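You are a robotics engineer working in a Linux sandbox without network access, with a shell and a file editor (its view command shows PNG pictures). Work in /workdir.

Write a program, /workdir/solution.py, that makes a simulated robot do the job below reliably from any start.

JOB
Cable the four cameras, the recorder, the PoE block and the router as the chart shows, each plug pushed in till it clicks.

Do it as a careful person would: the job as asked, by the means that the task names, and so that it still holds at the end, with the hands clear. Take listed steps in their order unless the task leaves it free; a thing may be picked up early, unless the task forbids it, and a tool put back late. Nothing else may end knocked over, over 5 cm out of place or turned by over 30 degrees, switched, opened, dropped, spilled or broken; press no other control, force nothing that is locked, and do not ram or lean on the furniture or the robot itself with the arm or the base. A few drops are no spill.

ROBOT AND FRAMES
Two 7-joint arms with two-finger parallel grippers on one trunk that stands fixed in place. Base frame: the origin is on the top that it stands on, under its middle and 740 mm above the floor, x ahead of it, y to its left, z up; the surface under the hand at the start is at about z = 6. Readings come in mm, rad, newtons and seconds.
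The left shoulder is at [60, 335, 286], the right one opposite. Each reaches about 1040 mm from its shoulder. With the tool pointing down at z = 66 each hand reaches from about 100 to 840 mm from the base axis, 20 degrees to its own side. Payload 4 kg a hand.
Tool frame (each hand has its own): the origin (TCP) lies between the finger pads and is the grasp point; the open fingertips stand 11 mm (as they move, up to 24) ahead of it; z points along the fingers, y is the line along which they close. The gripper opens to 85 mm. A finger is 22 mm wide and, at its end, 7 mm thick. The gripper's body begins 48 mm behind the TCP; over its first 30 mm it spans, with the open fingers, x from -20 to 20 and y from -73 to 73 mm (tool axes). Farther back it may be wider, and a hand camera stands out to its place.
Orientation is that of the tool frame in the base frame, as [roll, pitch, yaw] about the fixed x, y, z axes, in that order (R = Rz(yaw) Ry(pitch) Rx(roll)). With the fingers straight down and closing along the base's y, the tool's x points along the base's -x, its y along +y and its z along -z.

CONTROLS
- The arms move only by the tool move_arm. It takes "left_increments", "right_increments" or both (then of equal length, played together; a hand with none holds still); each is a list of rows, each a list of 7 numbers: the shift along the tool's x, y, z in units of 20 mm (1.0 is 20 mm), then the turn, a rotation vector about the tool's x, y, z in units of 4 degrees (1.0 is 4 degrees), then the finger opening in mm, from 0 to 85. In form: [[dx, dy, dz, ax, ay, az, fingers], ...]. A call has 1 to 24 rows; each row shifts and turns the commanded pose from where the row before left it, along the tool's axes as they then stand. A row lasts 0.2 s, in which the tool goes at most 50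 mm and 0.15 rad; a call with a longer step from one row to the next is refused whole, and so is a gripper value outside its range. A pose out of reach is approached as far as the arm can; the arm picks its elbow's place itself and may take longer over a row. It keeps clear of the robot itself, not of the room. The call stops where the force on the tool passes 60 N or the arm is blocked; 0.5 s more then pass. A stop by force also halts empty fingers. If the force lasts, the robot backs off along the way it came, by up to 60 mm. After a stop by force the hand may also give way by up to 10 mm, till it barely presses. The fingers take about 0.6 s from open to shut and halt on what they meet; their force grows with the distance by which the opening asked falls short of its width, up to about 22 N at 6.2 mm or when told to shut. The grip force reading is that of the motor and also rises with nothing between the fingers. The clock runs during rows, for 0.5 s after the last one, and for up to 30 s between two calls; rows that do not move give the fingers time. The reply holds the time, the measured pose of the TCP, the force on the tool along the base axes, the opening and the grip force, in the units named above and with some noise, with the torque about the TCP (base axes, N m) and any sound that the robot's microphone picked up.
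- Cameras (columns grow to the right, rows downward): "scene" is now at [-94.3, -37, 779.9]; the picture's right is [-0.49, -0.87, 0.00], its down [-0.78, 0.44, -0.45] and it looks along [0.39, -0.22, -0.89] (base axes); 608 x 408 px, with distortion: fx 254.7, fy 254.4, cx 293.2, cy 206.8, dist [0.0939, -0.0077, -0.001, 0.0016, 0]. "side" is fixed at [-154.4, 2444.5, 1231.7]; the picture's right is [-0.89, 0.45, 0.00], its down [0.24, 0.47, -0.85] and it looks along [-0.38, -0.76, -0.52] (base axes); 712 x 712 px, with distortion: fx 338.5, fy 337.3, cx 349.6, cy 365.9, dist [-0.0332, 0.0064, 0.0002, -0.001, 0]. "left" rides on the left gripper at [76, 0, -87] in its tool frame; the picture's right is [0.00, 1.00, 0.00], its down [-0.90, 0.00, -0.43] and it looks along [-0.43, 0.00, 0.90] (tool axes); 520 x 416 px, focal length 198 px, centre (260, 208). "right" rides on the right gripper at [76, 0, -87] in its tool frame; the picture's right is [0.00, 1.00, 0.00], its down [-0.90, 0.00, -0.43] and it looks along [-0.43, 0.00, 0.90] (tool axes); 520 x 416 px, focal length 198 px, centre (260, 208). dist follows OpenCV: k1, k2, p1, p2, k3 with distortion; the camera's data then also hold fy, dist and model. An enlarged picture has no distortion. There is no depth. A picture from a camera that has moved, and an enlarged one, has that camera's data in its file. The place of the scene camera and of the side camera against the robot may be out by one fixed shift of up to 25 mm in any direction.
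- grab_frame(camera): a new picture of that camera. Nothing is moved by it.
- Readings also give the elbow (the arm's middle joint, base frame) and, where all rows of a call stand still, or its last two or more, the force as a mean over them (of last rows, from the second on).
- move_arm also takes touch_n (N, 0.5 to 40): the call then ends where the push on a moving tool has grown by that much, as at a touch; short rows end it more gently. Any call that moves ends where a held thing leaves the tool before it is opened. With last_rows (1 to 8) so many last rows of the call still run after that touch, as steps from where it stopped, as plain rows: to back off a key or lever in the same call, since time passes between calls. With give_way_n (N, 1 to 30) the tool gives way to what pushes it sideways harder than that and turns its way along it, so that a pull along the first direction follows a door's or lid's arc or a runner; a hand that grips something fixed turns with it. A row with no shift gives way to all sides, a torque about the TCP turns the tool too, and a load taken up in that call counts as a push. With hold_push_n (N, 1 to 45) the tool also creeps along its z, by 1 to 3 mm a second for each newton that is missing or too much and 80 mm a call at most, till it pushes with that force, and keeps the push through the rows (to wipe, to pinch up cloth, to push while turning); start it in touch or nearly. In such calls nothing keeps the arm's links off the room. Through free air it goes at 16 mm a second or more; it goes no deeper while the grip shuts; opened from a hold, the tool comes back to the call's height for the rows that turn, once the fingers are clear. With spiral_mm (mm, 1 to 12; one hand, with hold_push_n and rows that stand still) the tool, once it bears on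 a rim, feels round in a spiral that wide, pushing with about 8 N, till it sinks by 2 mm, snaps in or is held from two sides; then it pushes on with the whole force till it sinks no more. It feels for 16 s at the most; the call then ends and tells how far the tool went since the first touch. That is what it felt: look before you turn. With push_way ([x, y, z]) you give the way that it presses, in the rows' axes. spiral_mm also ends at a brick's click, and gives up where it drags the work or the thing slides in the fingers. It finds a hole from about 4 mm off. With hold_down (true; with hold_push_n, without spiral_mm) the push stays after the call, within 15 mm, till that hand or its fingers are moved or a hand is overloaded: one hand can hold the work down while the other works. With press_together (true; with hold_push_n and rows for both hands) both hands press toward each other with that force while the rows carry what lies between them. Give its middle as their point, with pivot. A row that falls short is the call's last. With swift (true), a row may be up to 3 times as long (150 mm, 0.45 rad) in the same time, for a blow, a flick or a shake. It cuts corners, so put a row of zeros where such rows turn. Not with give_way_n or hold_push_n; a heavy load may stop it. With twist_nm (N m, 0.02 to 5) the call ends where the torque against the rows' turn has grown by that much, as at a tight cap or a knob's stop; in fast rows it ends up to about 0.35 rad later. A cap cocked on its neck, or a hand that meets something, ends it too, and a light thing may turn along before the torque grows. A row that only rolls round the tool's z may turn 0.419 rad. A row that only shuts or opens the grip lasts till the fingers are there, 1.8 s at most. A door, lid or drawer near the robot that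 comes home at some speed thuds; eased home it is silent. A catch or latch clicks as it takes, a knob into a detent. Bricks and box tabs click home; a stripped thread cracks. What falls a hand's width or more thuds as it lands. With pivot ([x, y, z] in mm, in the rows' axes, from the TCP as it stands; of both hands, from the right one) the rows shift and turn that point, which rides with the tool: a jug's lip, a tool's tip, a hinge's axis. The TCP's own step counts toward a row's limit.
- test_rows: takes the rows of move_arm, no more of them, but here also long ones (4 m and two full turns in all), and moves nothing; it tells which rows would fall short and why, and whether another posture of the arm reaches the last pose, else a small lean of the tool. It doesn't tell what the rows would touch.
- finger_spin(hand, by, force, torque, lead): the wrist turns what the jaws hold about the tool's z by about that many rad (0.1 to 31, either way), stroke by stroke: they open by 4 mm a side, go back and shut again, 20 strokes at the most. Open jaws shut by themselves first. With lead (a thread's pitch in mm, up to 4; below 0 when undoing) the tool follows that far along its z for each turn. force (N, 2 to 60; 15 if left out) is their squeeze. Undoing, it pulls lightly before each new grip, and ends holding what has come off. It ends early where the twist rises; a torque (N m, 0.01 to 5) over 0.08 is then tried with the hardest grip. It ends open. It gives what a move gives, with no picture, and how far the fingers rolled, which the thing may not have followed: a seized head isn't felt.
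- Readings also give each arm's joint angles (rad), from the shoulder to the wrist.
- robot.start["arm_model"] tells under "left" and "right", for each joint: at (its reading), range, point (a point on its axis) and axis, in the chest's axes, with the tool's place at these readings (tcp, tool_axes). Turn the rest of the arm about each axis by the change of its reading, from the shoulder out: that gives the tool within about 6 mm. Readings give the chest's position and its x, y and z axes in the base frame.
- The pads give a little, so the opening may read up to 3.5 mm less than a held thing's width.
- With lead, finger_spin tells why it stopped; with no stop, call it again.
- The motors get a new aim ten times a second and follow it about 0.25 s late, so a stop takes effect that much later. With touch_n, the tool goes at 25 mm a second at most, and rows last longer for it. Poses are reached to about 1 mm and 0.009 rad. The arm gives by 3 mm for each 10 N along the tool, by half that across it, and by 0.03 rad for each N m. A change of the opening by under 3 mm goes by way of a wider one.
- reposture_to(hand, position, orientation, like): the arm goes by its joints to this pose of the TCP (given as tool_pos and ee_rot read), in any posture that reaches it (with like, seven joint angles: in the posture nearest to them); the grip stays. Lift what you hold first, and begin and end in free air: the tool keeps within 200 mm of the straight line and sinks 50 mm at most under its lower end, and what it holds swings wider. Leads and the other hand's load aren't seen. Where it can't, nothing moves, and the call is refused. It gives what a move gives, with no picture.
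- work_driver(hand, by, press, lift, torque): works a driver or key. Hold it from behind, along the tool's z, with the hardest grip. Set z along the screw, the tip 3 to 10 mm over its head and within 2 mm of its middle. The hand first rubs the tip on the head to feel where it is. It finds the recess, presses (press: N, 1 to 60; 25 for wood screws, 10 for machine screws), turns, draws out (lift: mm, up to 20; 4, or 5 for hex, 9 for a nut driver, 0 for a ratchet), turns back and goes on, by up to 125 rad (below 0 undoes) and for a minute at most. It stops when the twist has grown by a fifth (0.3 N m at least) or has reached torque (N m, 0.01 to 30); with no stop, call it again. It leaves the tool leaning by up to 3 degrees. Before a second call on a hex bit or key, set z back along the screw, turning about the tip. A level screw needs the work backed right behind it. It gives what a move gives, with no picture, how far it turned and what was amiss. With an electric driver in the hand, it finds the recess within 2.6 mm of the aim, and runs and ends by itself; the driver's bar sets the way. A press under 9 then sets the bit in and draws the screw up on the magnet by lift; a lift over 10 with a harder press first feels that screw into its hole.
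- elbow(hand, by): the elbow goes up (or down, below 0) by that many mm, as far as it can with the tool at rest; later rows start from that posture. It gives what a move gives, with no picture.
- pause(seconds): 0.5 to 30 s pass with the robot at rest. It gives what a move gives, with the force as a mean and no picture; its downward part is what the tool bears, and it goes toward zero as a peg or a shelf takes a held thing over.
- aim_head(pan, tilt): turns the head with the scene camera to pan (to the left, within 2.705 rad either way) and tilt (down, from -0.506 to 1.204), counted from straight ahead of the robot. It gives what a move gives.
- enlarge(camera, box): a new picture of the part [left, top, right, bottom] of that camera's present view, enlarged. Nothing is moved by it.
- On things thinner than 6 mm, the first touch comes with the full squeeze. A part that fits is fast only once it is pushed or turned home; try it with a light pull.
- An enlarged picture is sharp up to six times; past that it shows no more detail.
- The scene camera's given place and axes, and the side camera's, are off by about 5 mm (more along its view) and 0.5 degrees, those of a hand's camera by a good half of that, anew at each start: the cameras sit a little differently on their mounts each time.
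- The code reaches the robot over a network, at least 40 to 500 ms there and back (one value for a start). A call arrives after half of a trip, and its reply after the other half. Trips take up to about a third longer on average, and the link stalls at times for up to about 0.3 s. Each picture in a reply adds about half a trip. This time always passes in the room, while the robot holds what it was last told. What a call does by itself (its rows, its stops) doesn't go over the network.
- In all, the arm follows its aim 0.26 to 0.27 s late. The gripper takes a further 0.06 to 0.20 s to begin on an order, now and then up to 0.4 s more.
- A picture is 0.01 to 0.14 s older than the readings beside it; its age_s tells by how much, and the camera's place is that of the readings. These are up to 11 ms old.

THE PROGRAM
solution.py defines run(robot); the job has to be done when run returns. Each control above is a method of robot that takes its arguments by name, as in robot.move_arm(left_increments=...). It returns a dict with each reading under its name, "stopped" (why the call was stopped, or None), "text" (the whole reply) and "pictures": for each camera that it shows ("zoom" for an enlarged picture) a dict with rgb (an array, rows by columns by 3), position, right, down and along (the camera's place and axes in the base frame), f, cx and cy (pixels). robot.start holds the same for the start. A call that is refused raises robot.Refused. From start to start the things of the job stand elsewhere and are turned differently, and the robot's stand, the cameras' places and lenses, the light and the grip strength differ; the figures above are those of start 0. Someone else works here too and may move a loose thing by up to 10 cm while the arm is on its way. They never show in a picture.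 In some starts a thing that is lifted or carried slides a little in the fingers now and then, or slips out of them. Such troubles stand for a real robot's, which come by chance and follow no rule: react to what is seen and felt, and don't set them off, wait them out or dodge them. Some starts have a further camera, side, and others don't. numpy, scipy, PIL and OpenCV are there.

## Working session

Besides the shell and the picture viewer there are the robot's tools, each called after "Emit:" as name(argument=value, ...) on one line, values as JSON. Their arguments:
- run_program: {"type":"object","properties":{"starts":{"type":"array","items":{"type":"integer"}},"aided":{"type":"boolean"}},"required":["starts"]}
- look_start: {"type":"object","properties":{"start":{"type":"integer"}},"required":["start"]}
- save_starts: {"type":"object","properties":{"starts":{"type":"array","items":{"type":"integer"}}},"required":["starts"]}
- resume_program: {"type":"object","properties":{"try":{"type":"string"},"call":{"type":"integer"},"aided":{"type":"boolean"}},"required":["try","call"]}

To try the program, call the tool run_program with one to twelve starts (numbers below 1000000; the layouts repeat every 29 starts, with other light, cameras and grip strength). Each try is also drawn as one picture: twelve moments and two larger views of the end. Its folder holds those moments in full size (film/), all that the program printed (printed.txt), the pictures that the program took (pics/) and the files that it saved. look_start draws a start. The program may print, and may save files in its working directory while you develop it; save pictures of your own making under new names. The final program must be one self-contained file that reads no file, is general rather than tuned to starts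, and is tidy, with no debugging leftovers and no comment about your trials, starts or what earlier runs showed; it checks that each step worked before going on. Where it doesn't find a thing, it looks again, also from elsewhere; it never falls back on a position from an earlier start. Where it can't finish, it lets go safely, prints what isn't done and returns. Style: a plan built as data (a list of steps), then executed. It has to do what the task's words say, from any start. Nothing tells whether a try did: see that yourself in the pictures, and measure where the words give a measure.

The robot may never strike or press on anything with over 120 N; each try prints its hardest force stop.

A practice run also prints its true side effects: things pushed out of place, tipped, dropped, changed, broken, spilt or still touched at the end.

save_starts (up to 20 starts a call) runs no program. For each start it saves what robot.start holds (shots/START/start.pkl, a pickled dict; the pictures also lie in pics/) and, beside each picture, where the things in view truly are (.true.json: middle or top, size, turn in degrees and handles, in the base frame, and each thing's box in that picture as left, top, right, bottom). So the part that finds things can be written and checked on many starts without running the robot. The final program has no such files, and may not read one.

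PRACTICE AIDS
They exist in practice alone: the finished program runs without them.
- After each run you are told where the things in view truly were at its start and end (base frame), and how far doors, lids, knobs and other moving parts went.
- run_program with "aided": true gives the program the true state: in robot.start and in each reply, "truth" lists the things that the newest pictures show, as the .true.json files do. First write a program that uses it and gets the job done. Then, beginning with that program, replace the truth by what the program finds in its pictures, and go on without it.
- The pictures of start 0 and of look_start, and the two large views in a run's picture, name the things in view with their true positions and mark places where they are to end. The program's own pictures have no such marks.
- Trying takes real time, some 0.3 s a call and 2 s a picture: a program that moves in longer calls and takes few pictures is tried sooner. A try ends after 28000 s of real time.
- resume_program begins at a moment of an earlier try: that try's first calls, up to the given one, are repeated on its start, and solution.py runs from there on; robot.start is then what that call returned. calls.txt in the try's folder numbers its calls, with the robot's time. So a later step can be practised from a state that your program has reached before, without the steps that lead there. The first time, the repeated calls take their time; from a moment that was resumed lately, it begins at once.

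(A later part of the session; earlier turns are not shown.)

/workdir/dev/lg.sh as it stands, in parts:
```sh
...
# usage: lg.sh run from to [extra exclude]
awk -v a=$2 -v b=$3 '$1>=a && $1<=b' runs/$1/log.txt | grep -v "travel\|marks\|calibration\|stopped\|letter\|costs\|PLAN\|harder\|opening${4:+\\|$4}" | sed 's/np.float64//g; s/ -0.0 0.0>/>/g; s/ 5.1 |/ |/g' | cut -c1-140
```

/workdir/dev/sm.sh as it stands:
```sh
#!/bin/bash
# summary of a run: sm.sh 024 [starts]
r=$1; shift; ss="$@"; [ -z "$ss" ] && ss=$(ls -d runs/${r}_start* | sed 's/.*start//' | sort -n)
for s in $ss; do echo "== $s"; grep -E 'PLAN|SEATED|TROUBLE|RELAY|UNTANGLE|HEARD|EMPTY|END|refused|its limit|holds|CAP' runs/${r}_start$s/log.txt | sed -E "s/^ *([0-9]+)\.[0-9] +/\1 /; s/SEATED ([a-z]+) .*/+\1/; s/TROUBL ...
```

```bash
cd /workdir && dev/sm.sh 026 4 17 14 5 9 10; ls runs/026_start4 | head -30; ls runs/026_start4 | wc -l
```

```text
== 4
82 PLAN [white 0.0 orange 0.0 red 0.0 black 0.0 pink 0.0 purple 0.0];113 ! left hand lost what it held;211 +white;251 +white;323 +orange;429 ! socket of camera C found no flat place;465 ! something lay in fingers way;536 ! something lay in fingers way;560 ! something lay in fingers way;560 ! something lay in fingers way;622 ! something lay in fingers way;689 ! something lay in fingers way;752 ! something lay in fingers way;816 ! something lay in fingers way;816 ! something lay in fingers way;843 RELAY right 16 5 0.0 to <-68.1 85.6 4.2 | -0.0 -0.0 0.0>;950 ! something lay in fingers way;1013 ! something lay in fingers way;1076 ! something lay in fingers way;1140 ! something lay in fingers way;1140 ! something lay in fingers way;1242 ! something lay in fingers way;1306 ! something lay in fingers way;1369 ! something lay in fingers way;1432 ! something lay in fingers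 way;1432 ! something lay in fingers way;1525 +red;1534 RELAY right 19 13 0.0 to <-68.1 89.6 4.2 | -0.0 -0.0 0.0>;1544 ! something lay in fingers way;1557 RELAY right 16 5 0.0 to <-68.1 89.6 4.2 | -0.0 -0.0 0.0>;1566 ! something lay in fingers way;1584 RELAY right 19 13 0.0 to <-68.1 89.6 4.2 | 0.0 -0.0 0.0>;1592 ! something lay in fingers way;1606 RELAY right 16 5 0.0 to <-68.1 89.6 4.2 | 0.0 -0.0 0.0>;1620 ! fingers did not shut on thing as they should;1638 RELAY right 19 13 0.0 to <-68.1 89.6 4.2 | 0.0 -0.0 0.0>;1788 +black;1803 ! something lay in fingers way;1824 ! something lay in fingers way;1838 RELAY right 16 5 0.0 to <-80.0 -157.9 4.2 | -0.0 -0.0 0.0>;1882 ! something lay in fingers way;1896 ! black plug is no longer where it was seen;1902 CAP;
== 17
98 PLAN [orange 1.5 white 0.0 red 0.0 purple 0.0 black 0.0 pink 0.0];225 +orange;326 +orange;326 ! right arm has no room for its way;411 +white;468 +white;548 +red;596 ! left arm has no room for its way;600 ! left arm has no room for its way;603 ! left arm has no room for its way;606 ! left arm has no room for its way;606 ! left arm has no room for its way;662 ! left arm has no room for its way;665 ! left arm has no room for its way;668 ! left arm has no room for its way;671 ! left arm has no room for its way;671 ! left arm has no room for its way;700 RELAY right 16 5 0.0 to <-68.0 113.5 4.6 | -0.0 -0.0 0.0>;762 ! left arm has no room for its way;765 ! left arm has no room for its way;767 ! left arm has no room for its way;770 ! left arm has no room for its way;770 ! left arm has no room for its way;823 ! left arm has no room for its way;827 ! left arm has no room for its way;829 ! left arm has no room for its way;832 ! left arm has no room for its way;832 ! left arm has no room for its way;967 +purple;1002 +purple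;1031 RELAY right 28 13 -25.0 to <-56.0 -339.0 4.6 | -0.0 -0.0 0.0>;1106 ! something lay in fingers way;1171 +black;1220 +black;1309 ! pink plug does not sit well in fingers;1384 +pink;1392 RELAY right 16 5 -12.0 to <-80.0 -405.0 4.6 | 0.0 -0.0 0.0>;1429 ! something lay in fingers way;1472 +pink;1485 RELAY right 16 5 0.0 to <-68.0 113.5 4.6 | -0.0 -0.0 0.0>;1522 RELAY right 16 5 0.0 to <-56.0 149.5 4.6 | -0.0 -0.0 0.0>;1566 RELAY right 19 13 0.0 to <-68.0 125.5 4.6 | -0.0 -0.0 0.0>;1642 ! left arm has no room for its way;1644 ! left arm has no room for its way;1647 ! left arm has no room for its way;1651 ! left arm has no room for its way;1651 ! left arm has no room for its way;1705 ! left arm has no room for its way;1708 ! left arm has no room for its way;1711 ! left arm has no room for its way;1714 ! left arm has no room for its way;1714 ! left arm has no room for its way;1743 RELAY right 16 5 0.0 to <-68.0 113.5 4.6 | -0.0 -0.0 0.0>;1811 RELAY right 16 5 0.0 to <-56.0 149.5 4.6 | 0.0 -0.0 0.0>;1841 RELAY right 16 5 0.0 to <-68.0 113.5 4.6 | -0.0 -0.0 0.0>;1898 ! left arm has no room for its way;1901 CAP;
== 14
84 PLAN [white 0.0 orange 2.5 black 0.0 pink 3.5 red 0.0 purple 0.0];120 HEARD thud;195 +white;236 +white;257 ! something lay in fingers way;284 RELAY left 28 13 -12.0 to <-164.0 176.4 5.0 | -0.0 -0.0 0.0>;420 +orange;546 +orange;568 ! right arm has no room for its way;632 RELAY right 28 13 -12.0 to <-152.1 -370.0 5.0 | -0.0 -0.0 0.0>;754 RELAY right 16 5 -25.0 to <-80.0 -357.0 5.0 | -0.0 -0.0 0.0>;844 ! black plug cannot be laid elsewhere;914 RELAY right 16 5 -12.0 to <-115.9 -254.0 5.0 | 0.0 -0.0 0.0>;926 ! fingers did not shut on thing as they should;970 RELAY right 16 5 -27.15 to <-116.0 -158.0 5.0 | -0.0 -0.0 0.0>;991 ! fingers did not shut on thing as they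 should;1086 +pink;1110 ! fingers did not shut on thing as they should;1135 ! something lay in fingers way;1150 RELAY right 16 5 -12.0 to <-92.1 -405.0 5.0 | 0.0 -0.0 0.0>;1160 ! something lay in fingers way;1185 ! something lay in fingers way;1209 ! something lay in fingers way;1235 ! right arm has no room for its way;1247 ! right arm has no room for its way;1269 RELAY right 16 5 -12.0 to <-80.1 -187.3 5.0 | 8.0 -0.0 0.0>;1335 HEARD thud;1378 RELAY left 16 5 -6.55 to <-152.0 -173.3 5.0 | 0.0 -0.0 0.0>;1530 +red;1582 ! left arm has no room for its way;1585 ! left arm has no room for its way;1589 ! left arm has no room for its way;1593 ! left arm has no room for its way;1593 ! left arm has no room for its way;1700 +purple;1765 +purple;1778 ! black plug cannot be laid elsewhere;1825 ! black plug cannot be laid elsewhere;1873 RELAY left 16 5 -5.06 to <-67.9 -241.9 5.0 | 11.7 -0.0 0.0>;1908 CAP;
== 5
67 PLAN [white 0.0 orange 0.0 black 0.0 pink 0.0 red 0.0 purple 0.0];207 +white;235 RELAY right 19 13 0.0 to <-79.9 187.9 4.3 | -164.7 -0.0 0.0>;242 ! something lay in fingers way;276 RELAY right 16 5 0.0 to <-79.9 187.9 4.3 | -163.6 -0.0 0.0>;349 ! something lay in fingers way;434 +white;452 ! something lay in fingers way;468 RELAY right 28 13 0.0 to <-91.8 121.4 4.3 | -7.7 -0.0 0.0>;475 ! something lay in fingers way;489 RELAY right 16 5 0.0 to <-91.8 121.4 4.3 | -7.7 -0.0 0.0>;497 ! something lay in fingers way;512 RELAY right 16 5 0.0 to <-104.1 -70.5 4.3 | -0.0 -0.0 0.0>;642 +orange;652 RELAY right 19 13 0.0 to <-91.8 109.4 4.3 | 0.0 -0.0 0.0>;713 RELAY right 16 5 -12.0 to <-91.9 -365.2 4.3 | 0.0 -0.0 0.0>;775 RELAY right 16 5 -14.65 to <-128.0 -170.0 4.3 | -0.0 -0.0 0.0>;872 ! left arm has no room for its way;912 ! left arm has no room for its way;942 ! black plug cannot be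 laid elsewhere;1014 ! black plug cannot be laid elsewhere;1072 ! right arm has no room for its way;1134 ! a cable was caught on its way;1226 +pink;1268 +pink;1285 ! left arm has no room for its way;1299 ! left arm has no room for its way;1311 RELAY left 16 5 0.0 to <-115.7 18.0 4.3 | -0.0 -0.0 0.0>;1315 ! left arm has no room for its way;1342 RELAY left 16 5 0.0 to <-103.9 -101.9 4.3 | -0.0 -0.0 0.0>;1475 +red;1544 ! a cable was caught on its way;1636 ! purple plug does not sit well in fingers;1720 +purple;1752 +purple;1760 RELAY right 16 5 0.0 to <-115.8 121.5 4.3 | 0.0 -0.0 0.0>;1768 ! something lay in fingers way;1784 RELAY right 19 13 0.0 to <-115.8 121.5 4.3 | 0.0 -0.0 0.0>;1793 ! something lay in fingers way;1807 RELAY right 16 5 0.0 to <-103.8 121.5 4.3 | 0.0 -0.0 0.0>;1815 ! something lay in fingers way;1831 RELAY right 19 13 0.0 to <-103.8 121.5 4.3 | 0.0 -0.0 0.0>;1840 ! something lay in fingers way;1856 RELAY right 19 13 0.0 to <-91.8 121.4 4.3 | 0.0 -0.0 0.0>;1864 ! something lay in fingers way;1880 RELAY right 19 13 0.0 to <-103.8 109.5 4.3 | -0.0 -0.0 0.0>;1888 ! something lay in fingers way;1903 CAP;
== 9
76 PLAN [white 3.2 orange 0.0 red 0.0 black 0.0 pink 0.0 purple 0.0];139 +white;175 +white;238 +orange;253 RELAY left 19 13 0.0 to <-68.1 97.6 4.5 | -0.0 -0.0 0.0>;267 ! something lay in fingers way;282 RELAY left 16 5 0.0 to <-56.1 97.6 4.5 | 0.0 -0.0 0.0>;358 ! left hand lost what it held;418 ! a cable was caught on its way;430 HEARD thud;460 ! orange plug cannot be laid elsewhere;506 RELAY left 16 5 0.0 to <-56.1 73.6 4.5 | -0.0 -0.0 0.0>;514 ! something lay in fingers way;584 ! red plug does not sit well in fingers;617 ! something lay in fingers way;633 RELAY left 28 13 -12.0 to <-164.0 53.5 4.5 | -0.0 -0.0 0.0>;690 RELAY left 28 13 -12.0 to <-164.1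 125.5 4.5 | -0.0 -0.0 0.0>;758 ! left hand lost what it held;775 RELAY right 28 13 0.0 to <-164.0 53.5 4.5 | -0.0 -0.0 0.0>;848 RELAY right 16 5 -12.0 to <-56.3 -261.9 4.5 | 0.0 -0.0 0.0>;975 +black;991 ! something lay in fingers way;1015 ! something lay in fingers way;1038 ! something lay in fingers way;1053 RELAY right 16 5 0.0 to <-80.0 -169.9 4.5 | 0.0 -0.0 0.0>;1061 ! something lay in fingers way;1145 +pink;1156 ! right arm has no room for its way;1163 ! right arm has no room for its way;1167 ! right hand did not get where it was sent;1181 RELAY right 16 5 -12.0 to <-91.9 -525.0 4.5 | -0.0 -0.0 0.0>;1256 ! pink plug does not sit well in fingers;1354 +purple;1368 ! something lay in fingers way;1388 ! something lay in fingers way;1401 RELAY right 16 5 0.0 to <-68.1 -264.9 4.5 | 0.0 -0.0 0.0>;1438 ! something lay in fingers way;1452 RELAY right 16 5 0.0 to <-80.1 -264.9 4.5 | -0.0 -0.0 0.0>;1498 ! orange plug cannot be laid elsewhere;1548 RELAY left 16 5 0.0 to <-56.0 88.1 4.5 | -0.0 -0.0 0.0>;1557 ! something lay in fingers way;1579 ! orange plug cannot be laid elsewhere;1633 RELAY right 16 5 -12.0 to <-56.1 85.6 4.5 | 0.0 -0.0 0.0>;1645 ! something lay in fingers way;1664 RELAY left 16 5 0.0 to <-56.1 85.6 4.5 | 0.0 -0.0 0.0>;1673 ! something lay in fingers way;1687 RELAY left 16 5 0.0 to <-56.1 85.6 4.5 | -0.0 -0.0 0.0>;1696 ! something lay in fingers way;1779 +red;1793 ! red plug cannot be laid elsewhere;1839 RELAY right 16 5 0.0 to <-56.1 89.6 4.5 | 0.0 -0.0 0.0>;1907 CAP;
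== 10
93 PLAN [white 0.0 orange 1.1 red 0.0 pink 0.0 purple 0.0 black 0.0];162 +white;199 +white;218 RELAY left 28 13 -25.0 to <-164.0 156.0 4.6 | 0.0 -0.0 0.0>;352 +orange;487 +orange;561 +red;745 holds [4.07 1.31 8.63] [1.3 0.1 1.0] 0;823 ! red plug does not sit well in fingers;874 RELAY left 16 5 0.0 to <-55.9 137.4 4.6 | -0.0 -0.0 0.0>;883 ! fingers did not shut on thing as they should;922 RELAY left 16 5 0.0 to <-67.9 89.4 4.6 | -0.0 -0.0 0.0>;931 ! fingers did not shut on thing as they should;969 RELAY left 16 5 0.0 to <-67.9 89.4 4.6 | 0.0 -0.0 0.0>;978 ! fingers did not shut on thing as they should;1017 RELAY left 16 5 0.0 to <-67.9 89.4 4.6 | 0.0 -0.0 0.0>;1026 ! fingers did not shut on thing as they should;1064 RELAY right 28 13 -25.0 to <-80.2 -537.5 4.6 | -0.0 -0.0 0.0>;1193 +pink;1259 +pink;1342 ! purple plug does not sit well in fingers;1402 ! purple plug does not sit well in fingers;1471 +purple;1491 ! something lay in fingers way;1523 ! something lay in fingers way;1547 RELAY right 16 5 -12.0 to <-80.1 -361.1 4.6 | -0.0 -0.0 0.0>;1587 ! right arm has no room for its way;1608 ! no hand reaches black plug;1629 ! right arm has no room for its way;1652 ! no hand reaches black plug;1685 RELAY right 16 5 -12.0 to <-67.8 -334.1 4.6 | -0.0 -0.0 0.0>;1685 ! right arm has no room for its way;1706 ! no hand reaches black plug;1745 RELAY left 16 5 0.0 to <-55.9 137.4 4.6 | -0.0 -0.0 0.0>;1759 ! a cable was caught on its way;1806 RELAY left 16 5 0.0 to <-68.1 91.3 4.6 | -0.0 -0.0 0.0>;1816 ! fingers did not shut on thing as they should;1856 RELAY left 16 5 0.0 to <-68.1 91.3 4.6 | 0.0 -0.0 0.0>;1869 ! a cable was caught on its way;1900 CAP;
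001_left_cal.pkl
002_left_cal.pkl
003_left_cal.pkl
004_left_cal.pkl
005_left_cal.pkl
006_right_cal.pkl
007_right_cal.pkl
008_right_cal.pkl
009_right_cal.pkl
010_right_cal.pkl
011_survey.pkl
012_survey.pkl
013_survey.pkl
014_sockets.pkl
015_socket.pkl
016_raised.pkl
017_sockets.pkl
018_socket.pkl
019_raised.pkl
020_parted.pkl
021_survey.pkl
022_above_white.pkl
023_behind_white.pkl
024_held_white.pkl
025_held_white.pkl
026_survey.pkl
027_above_white.pkl
028_behind_white.pkl
029_held_white.pkl
030_held_white.pkl
182
```

```bash
cd /workdir && cat src/d_arm.py src/y_dev.py; cat dev/pm.py
```

```text
# ---------------------------------------------------------------- the arms

FRAME, FOCAL = np.array([520, 416]), 198.2
HAND_BALLS = np.array([[76, 0, -87, 25], [-30, 0, -120, 25], [45, 0, -165, 25], [0, 0, -125, 40],
                       [0, 38, -55, 22], [0, -38, -55, 22], [0, 20, -20, 15], [0, -20, -20, 15],
                       [0, 10, 10, 11], [0, -10, 10, 11]], float)
MAST_BALLS = np.array([[-z / 9, 0, z, 45] for z in range(0, 800, 60)], float)


def balls(points, tool):
    """The arm as balls (x, y, z, radius), from its shoulder to its hand."""
    joints = [points[1], points[3], points[5], tool([0, 0, -165])]
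    links = np.vstack([np.linspace(a, b, n) for a, b, n in zip(joints, joints[1:], (7, 6, 4))])
    return np.vstack([np.column_stack([links, np.full(len(links), 46.0)]),
                      np.column_stack([tool(HAND_BALLS[:, :3]), HAND_BALLS[:, 3]])])


def gap_between(a, b):
    return (np.linalg.norm(a[:, None, :3] - b[None, :, :3], axis=2) - a[:, None, 3] - b[None, :, 3]).min()


class Arm:
    def __init__(self, cell, name):
        self.cell, self.name = cell, name
        self.chain = Chain(cell.reply['arm_model'][name], np.array(cell.reply['chest position']))
        self.side = np.sign(self.chain.shoulder[1])
        self.opening = float(np.clip(self.reading('opening'), 0, 85))
        self.correction, self.shift = Pose(), np.zeros(3)
        self.other, self.parked = None, False
        self.rest = (350, 480, 380) if self.side > 0 else (370, -330, 380)
        self.row = None        # the row's pose by this arm's readings
        self.load = None       # the pose of what it holds, in the tool's frame
        self.aim = self.pose   # the commanded pose; the hand lands a little off it, anew with each move

    def reading(self, what):
        return np.array(self.cell.reply[f'{self.name}_{what}'], float)

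    @property
    def pose(self):
        return Pose(self.reading('tool_pos'), Rotation.from_euler('xyz', self.reading('ee_rot')).as_matrix())

    @property
    def joints(self):
        return self.reading('joint angles')

    def body(self, q=None):
        points, _, tool = self.chain.forward(self.joints if q is None else q)
        return balls(points, tool)

    # ------------------------------------------------------------ planning

    def pedestal(self):
        return np.array([[*self.chain.shoulder[:2], z, 48] for z in range(40, 300, 60)])

    def margin(self, states, other):
        """The least room (mm) along the states, to the surroundings, the robot and the joints' ends."""
        least, hand = 40.0, len(HAND_BALLS)
        fixed = np.vstack([MAST_BALLS, self.other.pedestal(), other])
        own = self.pedestal()
        for q, points, tool, miss in states:
            body = balls(points, tool)[2:]
            ends = np.minimum(q - self.chain.low, self.chain.high - q) * [200, 200, 200, 500, 200, 200, 200]
            least = min(least, gap_between(body, fixed) - 10, gap_between(body[-hand - 4:], own) - 10,
                        40 - 10 * miss, ends.min() - 5)
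            if self.cell.row is not None:
                gaps = room_at(self.cell.row.inverse()(body[:, :3])) - body[:, 3]
                least = min(least, gaps[:-hand].min() - 15, 40 + 10 * gaps[-hand:].min())
            if least < -30:
                break
        return least

    def swing(self, postures):
        """The states on the way through the postures, by the joints."""
        for start, end in zip(postures, postures[1:]):
            for q in np.linspace(start, end, 3 + int(np.abs(end - start).max() * 6))[1:]:
                points, _, tool = self.chain.forward(q)
                yield q, points, tool, max(0.0, 110 - tool.p[2])

    def ratings(self, route, other):
        """(margin along the route, posture) for postures at the route's start."""
        for swivel, flipped in itertools.product((0, -15, 15, -30, 30, -45, 45), (True, False)):
            q = self.chain.posture(route[0], swivel, flipped)
            if q is not None:
                yield self.margin(self.chain.follow(q, route), other) - (swivel / 20) ** 2, q

    def postures(self, route, other):
        return sorted(self.ratings(route, other), key=lambda entry: -entry[0])

    def can(self, route):
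        """Whether some posture has room for the route, once the other arm is out of the way."""
        ends = (self.chain.posture(pose, 0, False) for pose in route)
        if not all(q is not None and q[3] < self.chain.high[3] - 0.04 for q in ends):
            return False
        other = self.other.body(None if self.other.parked else self.other.chain.posture(hand_at(self.other.rest), 0, True))
        return any(margin > 8 for margin, _ in self.ratings(route, other))

    # ------------------------------------------------------------ moving

    def move(self, *route, mm=40, rest=0, opening=None, **options):
        """Goes along the route in straight lines, mm to a row, and rests for some rows; tells if nothing stopped it."""
        self.opening, self.parked = self.opening if opening is None else float(opening), False
        poses, rows, stopped = [self.aim], [], None
        for start, goal in zip((self.aim, *route), route):
            for step in start.towards(goal, mm, min(7.0, max(2.0, mm / 4))):
                change = poses[-1].inverse() * step
                shift = np.round(change.p / 20, 2)   # the robot takes rows to two decimals
                swing = np.round(np.degrees(Rotation.from_matrix(change.R).as_rotvec()) / 4, 2)
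                rows.append([*shift.tolist(), *swing.tolist(), self.opening])
                poses.append(poses[-1] * Pose(shift * 20, Rotation.from_rotvec(np.radians(swing * 4)).as_matrix()))
        rows += [[0.0] * 6 + [self.opening]] * rest
        for first in range(0, len(rows), 24):
            stopped = self.cell.call('move_arm', **{f'{self.name}_increments': rows[first:first + 24]}, **options)['stopped']
            if stopped:
                note('   stopped', self.name, re.sub('.*hand.: ', '', stopped)[:60], self.pose, self.reading('contact_force'))  #dev
                break
        self.aim = poses[-1]
        if stopped:
            row = re.search(r'row (\d+)', stopped)
            row = first + int(row[1]) if row else len(poses)
            touched = 'asked' in stopped and row < len(poses)
            self.aim = poses[row - 1].nearest_towards(poses[row], self.pose) if touched else self.pose
        if route:
            off = self.aim.inverse() * self.pose
            self.aim = self.aim.between(self.pose, 0.2 if np.linalg.norm(off.p) < 2.5 and angle_of(off.R) < 1.5 else 1)
        if stopped and 'left the tool' in stopped:
            self.load = None
            raise Trouble(f'the {self.name} hand lost what it held')
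        return not stopped

    def nudge(self, *route, force, mm=20, opening=None):
        """Goes slowly along the route till it meets that force; tells whether it got to the end."""
        return self.move(*route, mm=mm, opening=opening, touch_n=force)

    def grip(self, opening, rows=4):
        self.move(opening=opening, rest=rows)
        return float(self.reading('opening'))

    def travel(self, *route, then=(), mm=40, opening=None):
        """Goes through free air along the route, in a posture that also suits the poses that come then."""
        other = self.other.body()
        margin = self.margin(self.chain.follow(self.joints, [*route, *then]), other)
        note('   travel', self.name, route[-1], 'margin', margin)  #dev
        if margin < np.clip(self.margin(self.chain.follow(self.joints, [self.pose]), other) - 3, -5, 12):
            route = self.change_posture(route, then, margin, other)
        if not self.move(*route, mm=mm, rest=1, opening=opening) or np.linalg.norm(self.pose.p - route[-1].p) > 12:
            raise Trouble(f'the {self.name} hand did not get where it was sent')

    def change_posture(self, route, then, margin, other):
        """Takes a better posture, high over the route's start, if there is one, and gives the route that is left."""
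        here, choices = self.pose, []
        first = next((i for i, pose in enumerate(route) if np.linalg.norm((pose.p - here.p)[:2]) > 1), len(route) - 1)
        aloft = [q for _, q in self.postures([hand_at((400, self.side * 250, 480))], other)]
        for height, cost in ((140, 0), (280, 3)):
            start, station = (pose.at_height(max(pose.p[2], height)) for pose in (here, route[first]))
            rise = list(self.chain.follow(self.joints, [start]))
            risen, rising = rise[-1][0], self.margin(rise[2:], other) + 15
            for better, q in self.postures([station, *route[first:], *then], other)[:6]:
                by = [min(aloft, key=lambda via: np.linalg.norm(via - end)) for end in (risen, q)]
                for way in ([risen, q], [risen, by[0], q], [risen, *by, q]):
                    room = min(better, rising, self.margin(list(self.swing(way))[1:], other) + 8)
                    choices.append((min(room, 28) - cost - 3 * np.abs(np.diff(way, axis=0)).max(1).sum(), room, start, way))
                    if room > min(better, 28) - 1:
                        break
            if any(room > 26 for _, room, _, _ in choices):
                break
        choices = [choice for choice in choices if choice[1] > max(margin + 4, 0)]
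        if not choices:
            if margin < 0:
                raise Trouble(f'the {self.name} arm has no room for its way')
            return route
        _, room, start, way = max(choices, key=lambda choice: choice[0])
        note('   reposture', self.name, way[-1], len(way), room)  #dev
        self.move(start)
        for q in way[1:]:
            self.swing_to(q)
        return route[first:]

    def swing_to(self, q, splits=3):
        """Goes to the posture by the joints, in parts where the robot refuses the whole."""
        pose, half = self.chain.forward(q)[2], (self.joints + q) / 2
        path = np.array([tool.p for _, _, tool, _ in self.swing([self.joints, q])])
        chord = np.linspace(self.pose.p, pose.p, len(path) + 1)[1:]
        if np.linalg.norm(path - chord, axis=1).max() < 170 and path[:, 2].min() > chord[:, 2].min() - 40 or not splits:
            try:
                self.cell.call('reposture_to', hand=self.name, position=pose.p.tolist(), like=q.tolist(),
                               orientation=Rotation.from_matrix(pose.R).as_euler('xyz').tolist())
                self.aim = self.pose
                return
            except Trouble:
                if not splits:
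                    raise
        self.swing_to(half, splits - 1)
        self.swing_to(q, splits - 1)

    def park(self):
        """Goes up and out to its own side."""
        if not self.parked:
            risen = self.pose.at_height(max(self.pose.p[2], 150))
            goals = [hand_at(self.rest, heading) for heading in (0, -40, 40, -80, 80)]
            self.travel(risen, max(goals, key=lambda goal: min(25, self.margin(
                self.chain.follow(self.joints, [risen, goal]), self.other.body()))))
            self.parked = True

    # ------------------------------------------------------------ looking

    def view(self, picture):
        return View(picture, float(self.reading('opening')), self.correction, self.shift)

    def look(self, target, width):
        """An enlarged picture that spans about width (mm) at the target."""
        seen = (self.pose * CAMERA * self.correction).inverse()(target)
        half = np.clip(width / np.linalg.norm(seen) * FOCAL / FRAME[0], 1 / 6, 1) * FRAME / 2
        middle = np.clip(seen[:2] / max(seen[2], 1.0) * FOCAL + FRAME / 2, half, FRAME - half)
        box = np.round(np.concatenate([middle - half, middle + half])).astype(int).tolist()
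        return self.view(self.cell.call('enlarge', camera=self.name, box=box)['pictures']['zoom'])

    def learn_camera(self):
        """Looks at the recorder from several sides to learn how the camera sits, and where the row is."""
        row = self.cell.row
        middle = row(RECORDER_MARKS[[0, -1]].mean(0))
        poses = [hand_at(middle + offset, heading, lean) for offset, heading, lean in (
            ((40, 80, 110), 0, 0), ((20, 0, 75), -45, 0), ((10, 0, 95), 0, 14), ((20, 0, 75), 45, 0), ((40, -80, 110), 0, 0))]
        self.travel(self.pose.at_height(max(self.pose.p[2], 220)), poses[0].at_height(220), then=poses, opening=85)
        views, offsets = [], []
        for pose in poses:
            self.travel(pose)
            views.append(self.look(middle, 215))
            keep(views[-1], f'{self.name}_cal')  #dev
            offsets.append((self.pose * CAMERA).p - views[-1].given.p)
        self.shift = np.mean(offsets, 0)
        self.correction, self.row = calibrate([View(view.picture, 85, shift=self.shift) for view in views], row)
        self.cell.row = self.row

class Cell:
    def __init__(self, robot):
        self.robot, self.reply, self.row = robot, robot.start, None
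        LOG[:]=[self]
        self.left, self.right = Arm(self,'left'), Arm(self,'right')
        self.left.other, self.right.other = self.right, self.left
    def call(self, control, **a):
        reply = getattr(self.robot, control)(**a)
        if control!='enlarge': self.reply = reply
        return reply
import sys,pickle,os
from PIL import Image, ImageDraw
# usage: pm.py out cols scale pkl...
out,cols,sc=sys.argv[1],int(sys.argv[2]),float(sys.argv[3])
ims=[]
for f in sys.argv[4:]:
    d=pickle.load(open(f,'rb'))
    i=Image.fromarray(d['pic']['rgb']).rotate(180); i=i.resize((int(i.width*sc),int(i.height*sc)),Image.LANCZOS)
    ImageDraw.Draw(i).text((3,3),f.split('/')[-2].split('_')[-1]+' '+os.path.basename(f)[:-4],fill=(255,255,0)); ims.append(i)
w=max(i.width for i in ims);h=max(i.height for i in ims)
W=Image.new('RGB',(w*cols,h*((len(ims)+cols-1)//cols)))
for j,i in enumerate(ims): W.paste(i,((j%cols)*w,(j//cols)*h))
W.save(out); print(W.size)
```

```bash
cd /workdir && awk '$1>=255 && $1<=285' runs/026_start3/log.txt | sed 's/np.float64//g' | cut -c1-170; echo; awk '$1>=548 && $1<=610' runs/026_start17/log.txt | sed 's/np.float64//g' | cut -c1-170
```

```text
 268.0 SEATED orange camera C
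 268.0 ADVANCE white ['camera A', 'recorder PoE 1'] call 105
 268.0    travel right <370.0 -330.0 380.0 | -100.0 -0.0 180.0> margin -6.88
 268.0 TROUBLE the right arm has no room for its way
 272.9 ADVANCE white ['camera A', 'recorder PoE 1'] call 106
 272.9    travel right <370.0 -330.0 380.0 | -100.0 -0.0 180.0> margin -7.76
 272.9 TROUBLE the right arm has no room for its way
 272.9 ADVANCE white ['camera A', 'recorder PoE 1'] call 106
 272.9    travel right <370.0 -330.0 380.0 | -100.0 -0.0 180.0> margin -7.76
 272.9 TROUBLE the right arm has no room for its way
 272.9 ADVANCE white ['camera A', 'recorder PoE 1'] call 106
 272.9    travel right <370.0 -330.0 380.0 | -100.0 -0.0 180.0> margin -7.76
 272.9 TROUBLE the right arm has no room for its way
 272.9 ADVANCE white ['camera A', 'recorder PoE 1'] call 106
 272.9    travel right <370.0 -330.0 380.0 | -100.0 -0.0 180.0> margin -7.76
 272.9 TROUBLE the right arm has no room for its way
 272.9 ADVANCE white ['camera A', 'recorder PoE 1'] call 106
 272.9    travel right <370.0 -330.0 380.0 | -100.0 -0.0 180.0> margin -7.76
 272.9 TROUBLE the right arm has no room for its way
 272.9 ADVANCE red ['camera B', 'recorder PoE 2'] call 106
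 272.9    travel left <350.0 480.0 380.0 | -100.0 -0.0 180.0> margin -9.31
 272.9    reposture left [-0.48, 0.03, -0.0, 1.6, -0.0, 1.52, 2.23] 2 40.0
 283.2    travel right <329.8 80.6 290.0 | 180.0 -0.0 180.0> margin 39.99

 548.5 SEATED red recorder PoE 2
 548.5 ADVANCE red ['camera B'] call 206
 548.5    travel right <279.9 30.7 290.4 | 180.0 -0.0 180.0> margin 39.99
 550.9 #49 survey
 550.9 plugs red [(0.69, <-73.7 123.4 4.6 | 34.0 -0.0 0.0>)]
 550.9 pick 0.0 camera B <-73.7 123.4 4.6 | 34.0 -0.0 0.0> True ('right', 27)
 550.9    travel right <336.9 157.3 128.0 | -146.0 -0.0 180.0> margin 37.92
 554.4 #50 above_red
 557.2 #51 behind_red
 557.2 inspect red <-73.9 123.4 3.8 | 34.2 5.1 -0.4> 0.68 0.56 0.58
 557.2 grip (28, 13, 2, 0.0)
 563.7 take right 13.3 [-0.13, 0.17, -0.48] [0.3, 0.6, 0.5]
 565.4 #52 held_red
 565.4 held red <-1.1 -0.1 -0.7 | 0.3 2.3 0.1> 0.51 0.68 front 4.25
 565.4 way <-150.0 -30.0 69.6 | -0.0 20.0 0.0>
 574.7    travel left <459.9 93.1 190.4 | 180.0 -0.0 180.0> margin -31.33
 574.7    reposture left [0.22, 0.53, -0.48, 1.61, 0.27, 1.07, 2.37] 3 31.05
 582.8 #53 sockets
 582.8 socket <17.8 81.2 8.2 | 12.3 -0.0 0.0> 0.79
 582.8 letter 5.440000057220459 4.179999828338623 5.46999979019165
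 582.8 socket <31.0 47.6 8.2 | 19.8 -0.0 0.0> 0.73
 582.8 letter 5.25 3.859999895095825 3.8399999141693115
 582.8    travel left <408.7 55.3 84.3 | 180.0 -0.0 180.0> margin 40.0
 588.9    stopped left the force on the tool changed by as much as was asked; the c <408.9 55.6 45.1 | 179.9 -0.2 180.0> [0.1, 0.6, 0.0]
 588.9 SLIDE [30.99, 47.56, 8.24] [-14.98, 45.01, 0.0] [0.17, 0.31, 0.8]
 592.8 slid [-14.23, 43.81, 0.9] [0.5, -3.1, 4.2]
 595.1    travel left <459.9 93.1 190.4 | 180.0 -0.0 180.0> margin 40.0
 596.9 #54 sockets
 596.9 socket <25.6 60.1 8.2 | 11.9 -0.0 0.0> 0.71
 596.9 letter 5.269999980926514 4.010000228881836 3.759999990463257
 596.9 socket <27.4 97.9 8.2 | 8.7 -0.0 0.0> 0.76
 596.9 letter 5.440000057220459 4.090000152587891 5.460000038146973
 596.9    travel left <405.8 103.0 84.3 | 180.0 -0.0 180.0> margin -7.77
 596.9 TROUBLE the left arm has no room for its way
 596.9    travel left <459.9 93.1 190.4 | 180.0 -0.0 180.0> margin 40.0
 600.1 #55 sockets
 600.1 socket <25.6 60.5 8.2 | 11.4 -0.0 0.0> 0.72
 600.1 letter 5.190000057220459 3.7899999618530273 3.7200000286102295
 600.1 socket <27.4 98.1 8.2 | 9.0 -0.0 0.0> 0.76
 600.1 letter 5.360000133514404 3.9800000190734863 5.369999885559082
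 600.1    travel left <405.8 103.4 84.3 | 180.0 -0.0 180.0> margin -8.88
 600.1 TROUBLE the left arm has no room for its way
 600.1    travel left <459.9 93.1 190.4 | 180.0 -0.0 180.0> margin 40.0
 603.2 #56 sockets
 603.2 socket <25.7 60.3 8.2 | 11.8 -0.0 0.0> 0.72
 603.2 letter 5.25 3.880000114440918 3.8499999046325684
 603.2 socket <27.5 98.0 8.2 | 8.9 -0.0 0.0> 0.76
 603.2 letter 5.420000076293945 4.050000190734863 5.429999828338623
 603.2    travel left <405.9 103.3 84.3 | 180.0 -0.0 180.0> margin -9.26
 603.2 TROUBLE the left arm has no room for its way
 603.2    travel left <459.9 93.1 190.4 | 180.0 -0.0 180.0> margin 40.0
 606.4 #57 sockets
 606.4 socket <25.7 60.3 8.2 | 11.8 -0.0 0.0> 0.72
 606.4 letter 5.28000020980835 3.930000066757202 3.869999885559082
 606.4 socket <27.5 98.0 8.2 | 8.9 -0.0 0.0> 0.76
 606.4 letter 5.440000057220459 4.090000152587891 5.449999809265137
 606.4    travel left <405.9 103.3 84.3 | 180.0 -0.0 180.0> margin -9.02
 606.4 TROUBLE the left arm has no room for its way
 606.4 TROUBLE the left arm has no room for its way
```

```bash
cd /workdir && cat src/a_base.py src/c_things.py
```

```text
"""Cables four cameras, a recorder, a PoE block and a router with six patch leads.

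The hand cameras find everything. Lengths are in mm and, unless said otherwise, angles in degrees.
A thing's own frame has x along the way a plug goes in, y to the left and z up.
"""
import itertools
import pickle  #dev
import re
import time  #dev
from collections import namedtuple
from contextlib import contextmanager, suppress

import cv2
import numpy as np
from scipy import ndimage
from scipy.optimize import least_squares
from scipy.spatial.transform import Rotation

X, Y, Z = np.eye(3)
DOWN = np.diag([-1.0, 1.0, -1.0])
LOG = []  #dev
def note(*a):  #dev
    with open('log.txt', 'a') as f:  #dev
        print('%6.1f' % (LOG[0].reply['time'] if LOG else 0), *[np.round(x, 2).tolist() if isinstance(x, (np.ndarray, float, np.floating)) else x for x in a], file=f)  #dev

def keep(view, name, **more):  #dev
    keep.n = getattr(keep, 'n', 0) + 1  #dev
    note('#%d' % keep.n, name)  #dev
    row = LOG[0].row  #dev
    pickle.dump(dict(view.kept, row=row and (row.p, row.R), truth=LOG[0].reply.get('truth'), time=LOG[0].reply['time'], **more), open('%03d_%s.pkl' % (keep.n, name.replace(' ', '')), 'wb'))  #dev


class Trouble(Exception):
    """A step didn't work; the plan may try it again."""


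# ---------------------------------------------------------------- geometry

def turn(axis, degrees):
    return Rotation.from_rotvec(np.radians(degrees) * np.asarray(axis, float)).as_matrix()


def angle_of(R):
    return np.degrees(np.arccos(np.clip((np.trace(R) - 1) / 2, -1, 1)))


def wrapped(degrees):
    return (degrees + 180) % 360 - 180


class Pose:
    def __init__(self, p=(0, 0, 0), R=np.eye(3)):
        self.p, self.R = np.array(p, float), R
    def __repr__(self):  #dev
        return '<%.1f %.1f %.1f | %.1f %.1f %.1f>' % (*self.p, *self.angles)  #dev

    @staticmethod
    def at(p, heading=0.0, dip=0.0, roll=0.0):
        return Pose(p, Rotation.from_euler('ZYX', [heading, dip, roll], degrees=True).as_matrix())

    @property
    def angles(self):
        """Heading, dip (nose down) and roll."""
        R = self.R
        return np.degrees([np.arctan2(R[1, 0], R[0, 0]), -np.arcsin(np.clip(R[2, 0], -1, 1)),
                           np.arctan2(R[2, 1], R[2, 2])])

    @property
    def heading(self):
        return self.angles[0]

    def __mul__(self, other):
        return Pose(self.p + self.R @ other.p, self.R @ other.R)

    def __call__(self, points):
        return self.p + np.asarray(points, float) @ self.R.T

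    def inverse(self):
        return Pose(-self.R.T @ self.p, self.R.T)

    def moved(self, x=0.0, y=0.0, z=0.0):
        """Shifted along the base's axes."""
        return Pose(self.p + [x, y, z], self.R)

    def ahead(self, x=0.0, y=0.0, z=0.0):
        """Shifted along its own axes."""
        return Pose(self([x, y, z]), self.R)

    def at_height(self, z):
        return self.moved(z=z - self.p[2])

    def level(self):
        return Pose.at(self.p, self.heading)

    def between(self, goal, part):
        swing = Rotation.from_matrix(self.R.T @ goal.R).as_rotvec()
        return Pose(self.p + (goal.p - self.p) * part, self.R @ Rotation.from_rotvec(swing * part).as_matrix())

    def nearest_towards(self, goal, pose):
        """The pose on the line to the goal that is nearest to the given one."""
        way = goal.p - self.p
        return self.between(goal, (pose.p - self.p) @ way / max(way @ way, 1e-6))

    def towards(self, goal, mm, degrees):
        """Even steps to the goal, none longer than mm or degrees."""
        swing = Rotation.from_matrix(self.R.T @ goal.R).as_rotvec()
        n = int(np.ceil(max(np.linalg.norm(goal.p - self.p) / mm, np.degrees(np.linalg.norm(swing)) / degrees, 1e-6)))
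        parts = np.arange(1, n + 1) / n
        turns = Rotation.from_rotvec(np.outer(parts, swing)).as_matrix()
        return [Pose(self.p + (goal.p - self.p) * u, self.R @ r) for u, r in zip(parts, turns)]


def hand_at(p, heading=0.0, lean=0.0):
    """The fingers point down, or by lean along the heading; the camera trails behind them."""
    return Pose(p, turn(Z, heading) @ turn(Y, -lean) @ DOWN)


class Chain:
    """An arm's kinematics, from the robot's own model of it."""

    def __init__(self, model, chest):
        self.at = np.array(model['at'])
        self.low, self.high = np.array(model['range']).T
        self.axes = np.array(model['axis'], float)
        self.axes /= np.linalg.norm(self.axes, axis=1)[:, None]
        self.points = np.vstack([model['point'], model['tcp']]) + chest
        self.tool = Rotation.from_matrix(np.array(model['tool_axes']).T).as_matrix()
        points, axes, upright = self.forward(np.zeros(7))
        self.signs, self.upright = np.sign(axes.sum(1)), upright.R
        self.shoulder = np.append(points[0, :2], points[1, 2])
        self.lengths = np.diff(points[1::2, 2])

    def forward(self, q):
        """The joints' points and axes, and the tool's pose."""
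        R, t, points, axes = np.eye(3), np.zeros(3), [], []
        turns = Rotation.from_rotvec(self.axes * (q - self.at)[:, None]).as_matrix()
        for axis, point, r in zip(self.axes, self.points, turns):
            points.append(R @ point + t)
            axes.append(R @ axis)
            t, R = t + R @ (point - r @ point), R @ r
        points.append(R @ self.points[7] + t)
        return np.array(points), np.array(axes), Pose(points[7], R @ self.tool)

    def posture(self, pose, swivel, flipped):
        """Joint angles for a pose, with the elbow swung from its top by swivel; None out of reach."""
        upper, fore, hand = self.lengths
        aim = pose.p.copy()
        for _ in range(3):
            wrist = aim - pose.R[:, 2] * hand - self.shoulder
            span = np.linalg.norm(wrist)
            bend = (span ** 2 - upper ** 2 - fore ** 2) / (2 * upper * fore)
            if abs(bend) > 0.99:
                return None
            way = wrist / span
            up = turn(way, swivel) @ (Z - way * way[2]) / np.hypot(*way[:2])
            along = (span ** 2 + upper ** 2 - fore ** 2) / (2 * span * upper)
            elbow = way * along + up * np.sqrt(1 - along ** 2)
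            q = [np.arctan2(elbow[1], elbow[0]), np.arccos(elbow[2])]
            frame = Rotation.from_euler('ZY', q).as_matrix()
            q += [np.arctan2(wrist @ frame[:, 1], wrist @ frame[:, 0]), np.arccos(bend)]
            M = (frame @ Rotation.from_euler('ZY', q[2:]).as_matrix()).T @ pose.R @ self.upright.T
            q += [np.arctan2(M[1, 2], M[0, 2]), np.arccos(np.clip(M[2, 2], -1, 1)), np.arctan2(M[2, 1], -M[2, 0])]
            if flipped:
                q[4:] = q[4] + np.pi, -q[5], q[6] + np.pi
            q = np.radians(wrapped(np.degrees(q) * self.signs))
            aim += pose.p - self.forward(q)[2].p
        return q

    def follow(self, q, route):
        """The postures that the arm passes through when its tool goes along the route."""
        points, axes, tool = self.forward(q)
        last = tool
        for goal in route:
            for step in last.towards(goal, 20, 6):
                for _ in range(2):
                    J = np.vstack([np.cross(axes, points[7] - points[:7]).T / 1000, axes.T])
                    miss = np.append((step.p - tool.p) / 1000, Rotation.from_matrix(step.R @ tool.R.T).as_rotvec())
                    q = q + J.T @ np.linalg.solve(J @ J.T + 1e-5 * np.eye(6), miss)
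                    points, axes, tool = self.forward(q)
                yield q, points, tool, np.linalg.norm(step.p - tool.p)
            last = goal


# ---------------------------------------------------------------- pictures

CAMERA = Pose([76, 0, -87], np.array([[0, 1, 0], [-0.9028, 0, -0.43], [-0.43, 0, 0.9028]]).T)


def fingertips(opening):
    """How far the fingertips stand ahead of the tool's origin."""
    return 24.5 - 13.5 * (opening / 85) ** 2


class View:
    """A hand camera's picture, placed in the base frame."""

    def __init__(self, picture, opening, correction=Pose(), shift=np.zeros(3)):
        axes = np.array([picture['right'], picture['down'], picture['along']], float).T
        self.given = Pose(picture['position'], Rotation.from_matrix(axes).as_matrix())
        self.camera = self.given.moved(*shift) * correction
        self.tool = self.given.moved(*shift) * CAMERA.inverse()
        self.picture, self.rgb, self.opening, self.blurred = picture, picture['rgb'], opening, {}
        self.kept = dict(pic=picture, opening=opening, corr=(correction.p, correction.R), shift=shift)  #dev
        self.f, self.centre = picture['f'], np.array([picture['cx'], picture['cy']]) - 0.5

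    def project(self, points):
        seen = (points - self.camera.p) @ self.camera.R
        return seen[..., :2] / np.maximum(seen[..., 2:], 1.0) * self.f + self.centre

    def cast(self, point, z):
        """Where a point seems to lie on the level z."""
        ray = point - self.camera.p
        return self.camera.p + ray * (z - self.camera.p[2]) / ray[2]

    def sample(self, image, points):
        uv = self.project(points).astype(np.float32)
        return cv2.remap(image, uv[..., 0], uv[..., 1], cv2.INTER_LINEAR, borderMode=cv2.BORDER_REPLICATE)

    def shows(self, points):
        """Which points lie in the picture and aren't behind the fingers."""
        uv = self.project(points)
        shown = (uv > 0).all(-1) & (uv < np.array(self.rgb.shape[1::-1]) - 1).all(-1)
        eye = self.tool.inverse()(self.camera.p)
        ray = self.tool.inverse()(points) - eye
        for side in (11.0, -11.0):
            part = (side - eye[0]) / np.minimum(ray[..., 0], -1e-6)
            behind_tip = fingertips(self.opening) + 1 - (eye[2] + part * ray[..., 2])
            beside = np.abs(eye[1] + part * ray[..., 1]) - self.opening / 2
            shown &= (part > 1) | (behind_tip < 0) | (beside > 10 + behind_tip) | ((beside < -1) & (behind_tip < 55))
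        return shown

    def logs(self, blur=0.0):
        """Logarithms of red, green and blue: their differences don't depend on the light."""
        blur = round(blur, 1)
        if blur not in self.blurred:
            image = self.rgb.astype(np.float32)
            self.blurred[blur] = np.log((cv2.GaussianBlur(image, (0, 0), blur) if blur else image) + 10)
        return self.blurred[blur]


class Plan:
    """A picture of a level as seen from above: rows run along x, columns along y."""

    def __init__(self, low, high, z, grain):
        self.low, self.grain = np.array(low, float), grain
        x, y = np.meshgrid(np.arange(low[0], high[0], grain), np.arange(low[1], high[1], grain), indexing='ij')
        self.points = np.stack([x, y, np.full_like(x, z)], -1)

    def value(self, image, points):
        cells = (np.asarray(points)[..., :2] - self.low) / self.grain
        return ndimage.map_coordinates(image.astype(np.float32), np.moveaxis(cells, -1, 0), order=1)

    def of(self, view):
        return view.sample(view.logs(), self.points), view.shows(self.points)


# ---------------------------------------------------------------- the things on the bench
# The row of devices has its origin on the bench, under the recorder's port PoE 1.

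RECORDER_TOP = 41.2
RECORDER_MARKS = np.array([[3.5, y, RECORDER_TOP] for y in (0, -32, -64, -96, -160)])

ROW = (Pattern()
       .panel((0, 152), (-184, 24), RECORDER_TOP, -BRIGHT, 12)
       .panel((0, 92), (-317, -209), 34.0, BRIGHT, 10)
       .panel((0, 80), (-453, -341), 34.0, BLUE - BRIGHT, 10))

MARKS = Pattern()
for mark in RECORDER_MARKS:
    MARKS.panel((mark[0] - 2.1, mark[0] + 2.1), (mark[1] - 1.6, mark[1] + 1.6), RECORDER_TOP, BRIGHT, 1.0)

PORTS = {'camera A': (0, 204, 14.2), 'recorder PoE 1': (0, 0, 16.2), 'recorder PoE 2': (0, -32, 16.2),
         'recorder PoE 3': (0, -64, 16.2), 'recorder LAN': (0, -160, 16.2), 'router 1': (0, -232, 16.2),
         'router 2': (0, -264, 16.2), 'PoE block uplink': (0, -366, 16.2), 'PoE block 1': (0, -404, 16.2),
         'camera D': (0, -530, 14.2)}
OPENING = Pattern().panel(0, (-6.3, 6.3), (-4.1, 7.0), -BRIGHT, 1.0)

# What stands about the row and has to be kept clear of: a box's lowest and highest corner, and a radius around it.
FAR = 2000
OBSTACLES = np.array([
    (-FAR, -FAR, -FAR, FAR, -640, FAR, 0),    # side wall
    (340, -FAR, -FAR, FAR, FAR, FAR, 0),      # back wall
    (-FAR, -FAR, -FAR, FAR, FAR, 0, 0),       # bench
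    (195, -520, 0, FAR, 0, 360, 0),           # chart
    (183, 26, 74, FAR, 157, 124, 8),          # bullet cameras: bodies and feet
    (200, 18, 0, FAR, 165, 74, 0),
    (65, 204, 0, 65, 204, 15, 43),            # dome camera A: foot, ball and port
    (65, 204, 0, 65, 204, 59, 34),
    (0, 192, 0, 30, 216, 27, 0),
    (65, -530, 0, 65, -530, 15, 43),          # dome camera D
    (65, -530, 0, 65, -530, 59, 34),
    (0, -542, 0, 30, -518, 27, 0),
    (0, -455, 0, 152, 24, 42, 0),             # recorder, router and PoE block
    (20, 385, 0, FAR, FAR, 330, 0),           # the neighbouring job's chart
], float)


def room_at(points):
    """How far points in the row's frame are from the nearest obstacle."""
    points = np.asarray(points)[..., None, :]
    outside = np.maximum(np.maximum(OBSTACLES[:, :3] - points, points - OBSTACLES[:, 3:6]), 0)
    return (np.linalg.norm(outside, axis=-1) - OBSTACLES[:, 6]).min(-1)


def find_row(views):
    """The row's pose, roughly, from wide views."""
    places = np.array([(x, y, 0, 0, 0, 0) for x in range(250, 560, 6) for y in range(-250, 360, 6)], float)
    best = places[ROW.scores(views, Pose(), places, 8.0).argmax()]
    return ROW.fit(views, Pose(best[:3]), (10, 10, 0, 0, 0, 5), (5.0, 2.5))[0]


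def find_marks(view, row, slack):
    """The white marks over the recorder's ports that the view shows, and their pixels."""
    steps = np.arange(-slack, slack + 0.1, 1.1)
    changes = np.array([(x, y, z, 0, 0, 0) for x in steps for y in steps for z in 0.7 * steps[::3]])
    best = changes[np.argsort(-MARKS.scores([view], row, changes, 1.2))[:3]]
    pose, score = max((MARKS.fit([view], MARKS.changed(row, change), (2, 2, 2, 0, 0, 1.5), (1.0, 0.8), 96) for change in best),
                      key=lambda entry: entry[1])
    marks, pixels = [], []
    for mark in RECORDER_MARKS:
        centre = pose(mark)
        for _ in range(2):
            plan = Plan(centre[:2] - 3.2, centre[:2] + 3.25, centre[2], 0.1)
            light = view.sample(view.rgb, plan.points).mean(-1)
            dark, bright = np.percentile(light, [25, 90])
            weight = np.clip((light - dark) / (bright - dark + 1), 0.3, 0.7) - 0.3 + 1e-9
            centre = np.tensordot(weight, plan.points, 2) / weight.sum()
        if score > 0.6 and bright > 2 * dark and np.linalg.norm(centre - pose(mark)) < 1.2 and view.shows(plan.points).all():
            marks.append(mark)
            pixels.append(view.project(centre))
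    note('marks', pose, score, len(marks))  #dev
    return np.reshape(marks, (-1, 3)), np.reshape(pixels, (-1, 2))


def calibrate(views, row):
    """How the camera really sits on its mount, and the row's pose, from views of the recorder's marks."""
    def unpack(v):
        return Pose(v[:3], Rotation.from_rotvec(np.radians(v[3:6])).as_matrix()), Pose.at(v[6:9], v[9])

    def misses(v):
        correction, pose = unpack(v)
        rows = [v[:3] / (3, 3, 5), v[3:6] / 0.3, v[8:9] / 0.2]
        for view, (marks, pixels) in zip(views, sightings):
            view.camera = view.tool * CAMERA * correction
            rows.append((view.project(pose(marks)) - pixels).ravel() / 0.2)
        return np.concatenate(rows)

    values = [0] * 6 + [*row.p, row.heading]
    for slack in (22, 3.3):
        sightings = [find_marks(view, unpack(values)[1], slack) for view in views]
        values = least_squares(misses, values, loss='soft_l1').x
        miss = np.percentile(np.abs(misses(values)), 90) * 0.2
        note('calibration', values, miss)  #dev
    if miss > 1.2 or sum(len(marks) >= 3 for marks, _ in sightings) < len(views) - 1:
        raise Trouble("the recorder's marks weren't seen well")
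    return unpack(values)
```

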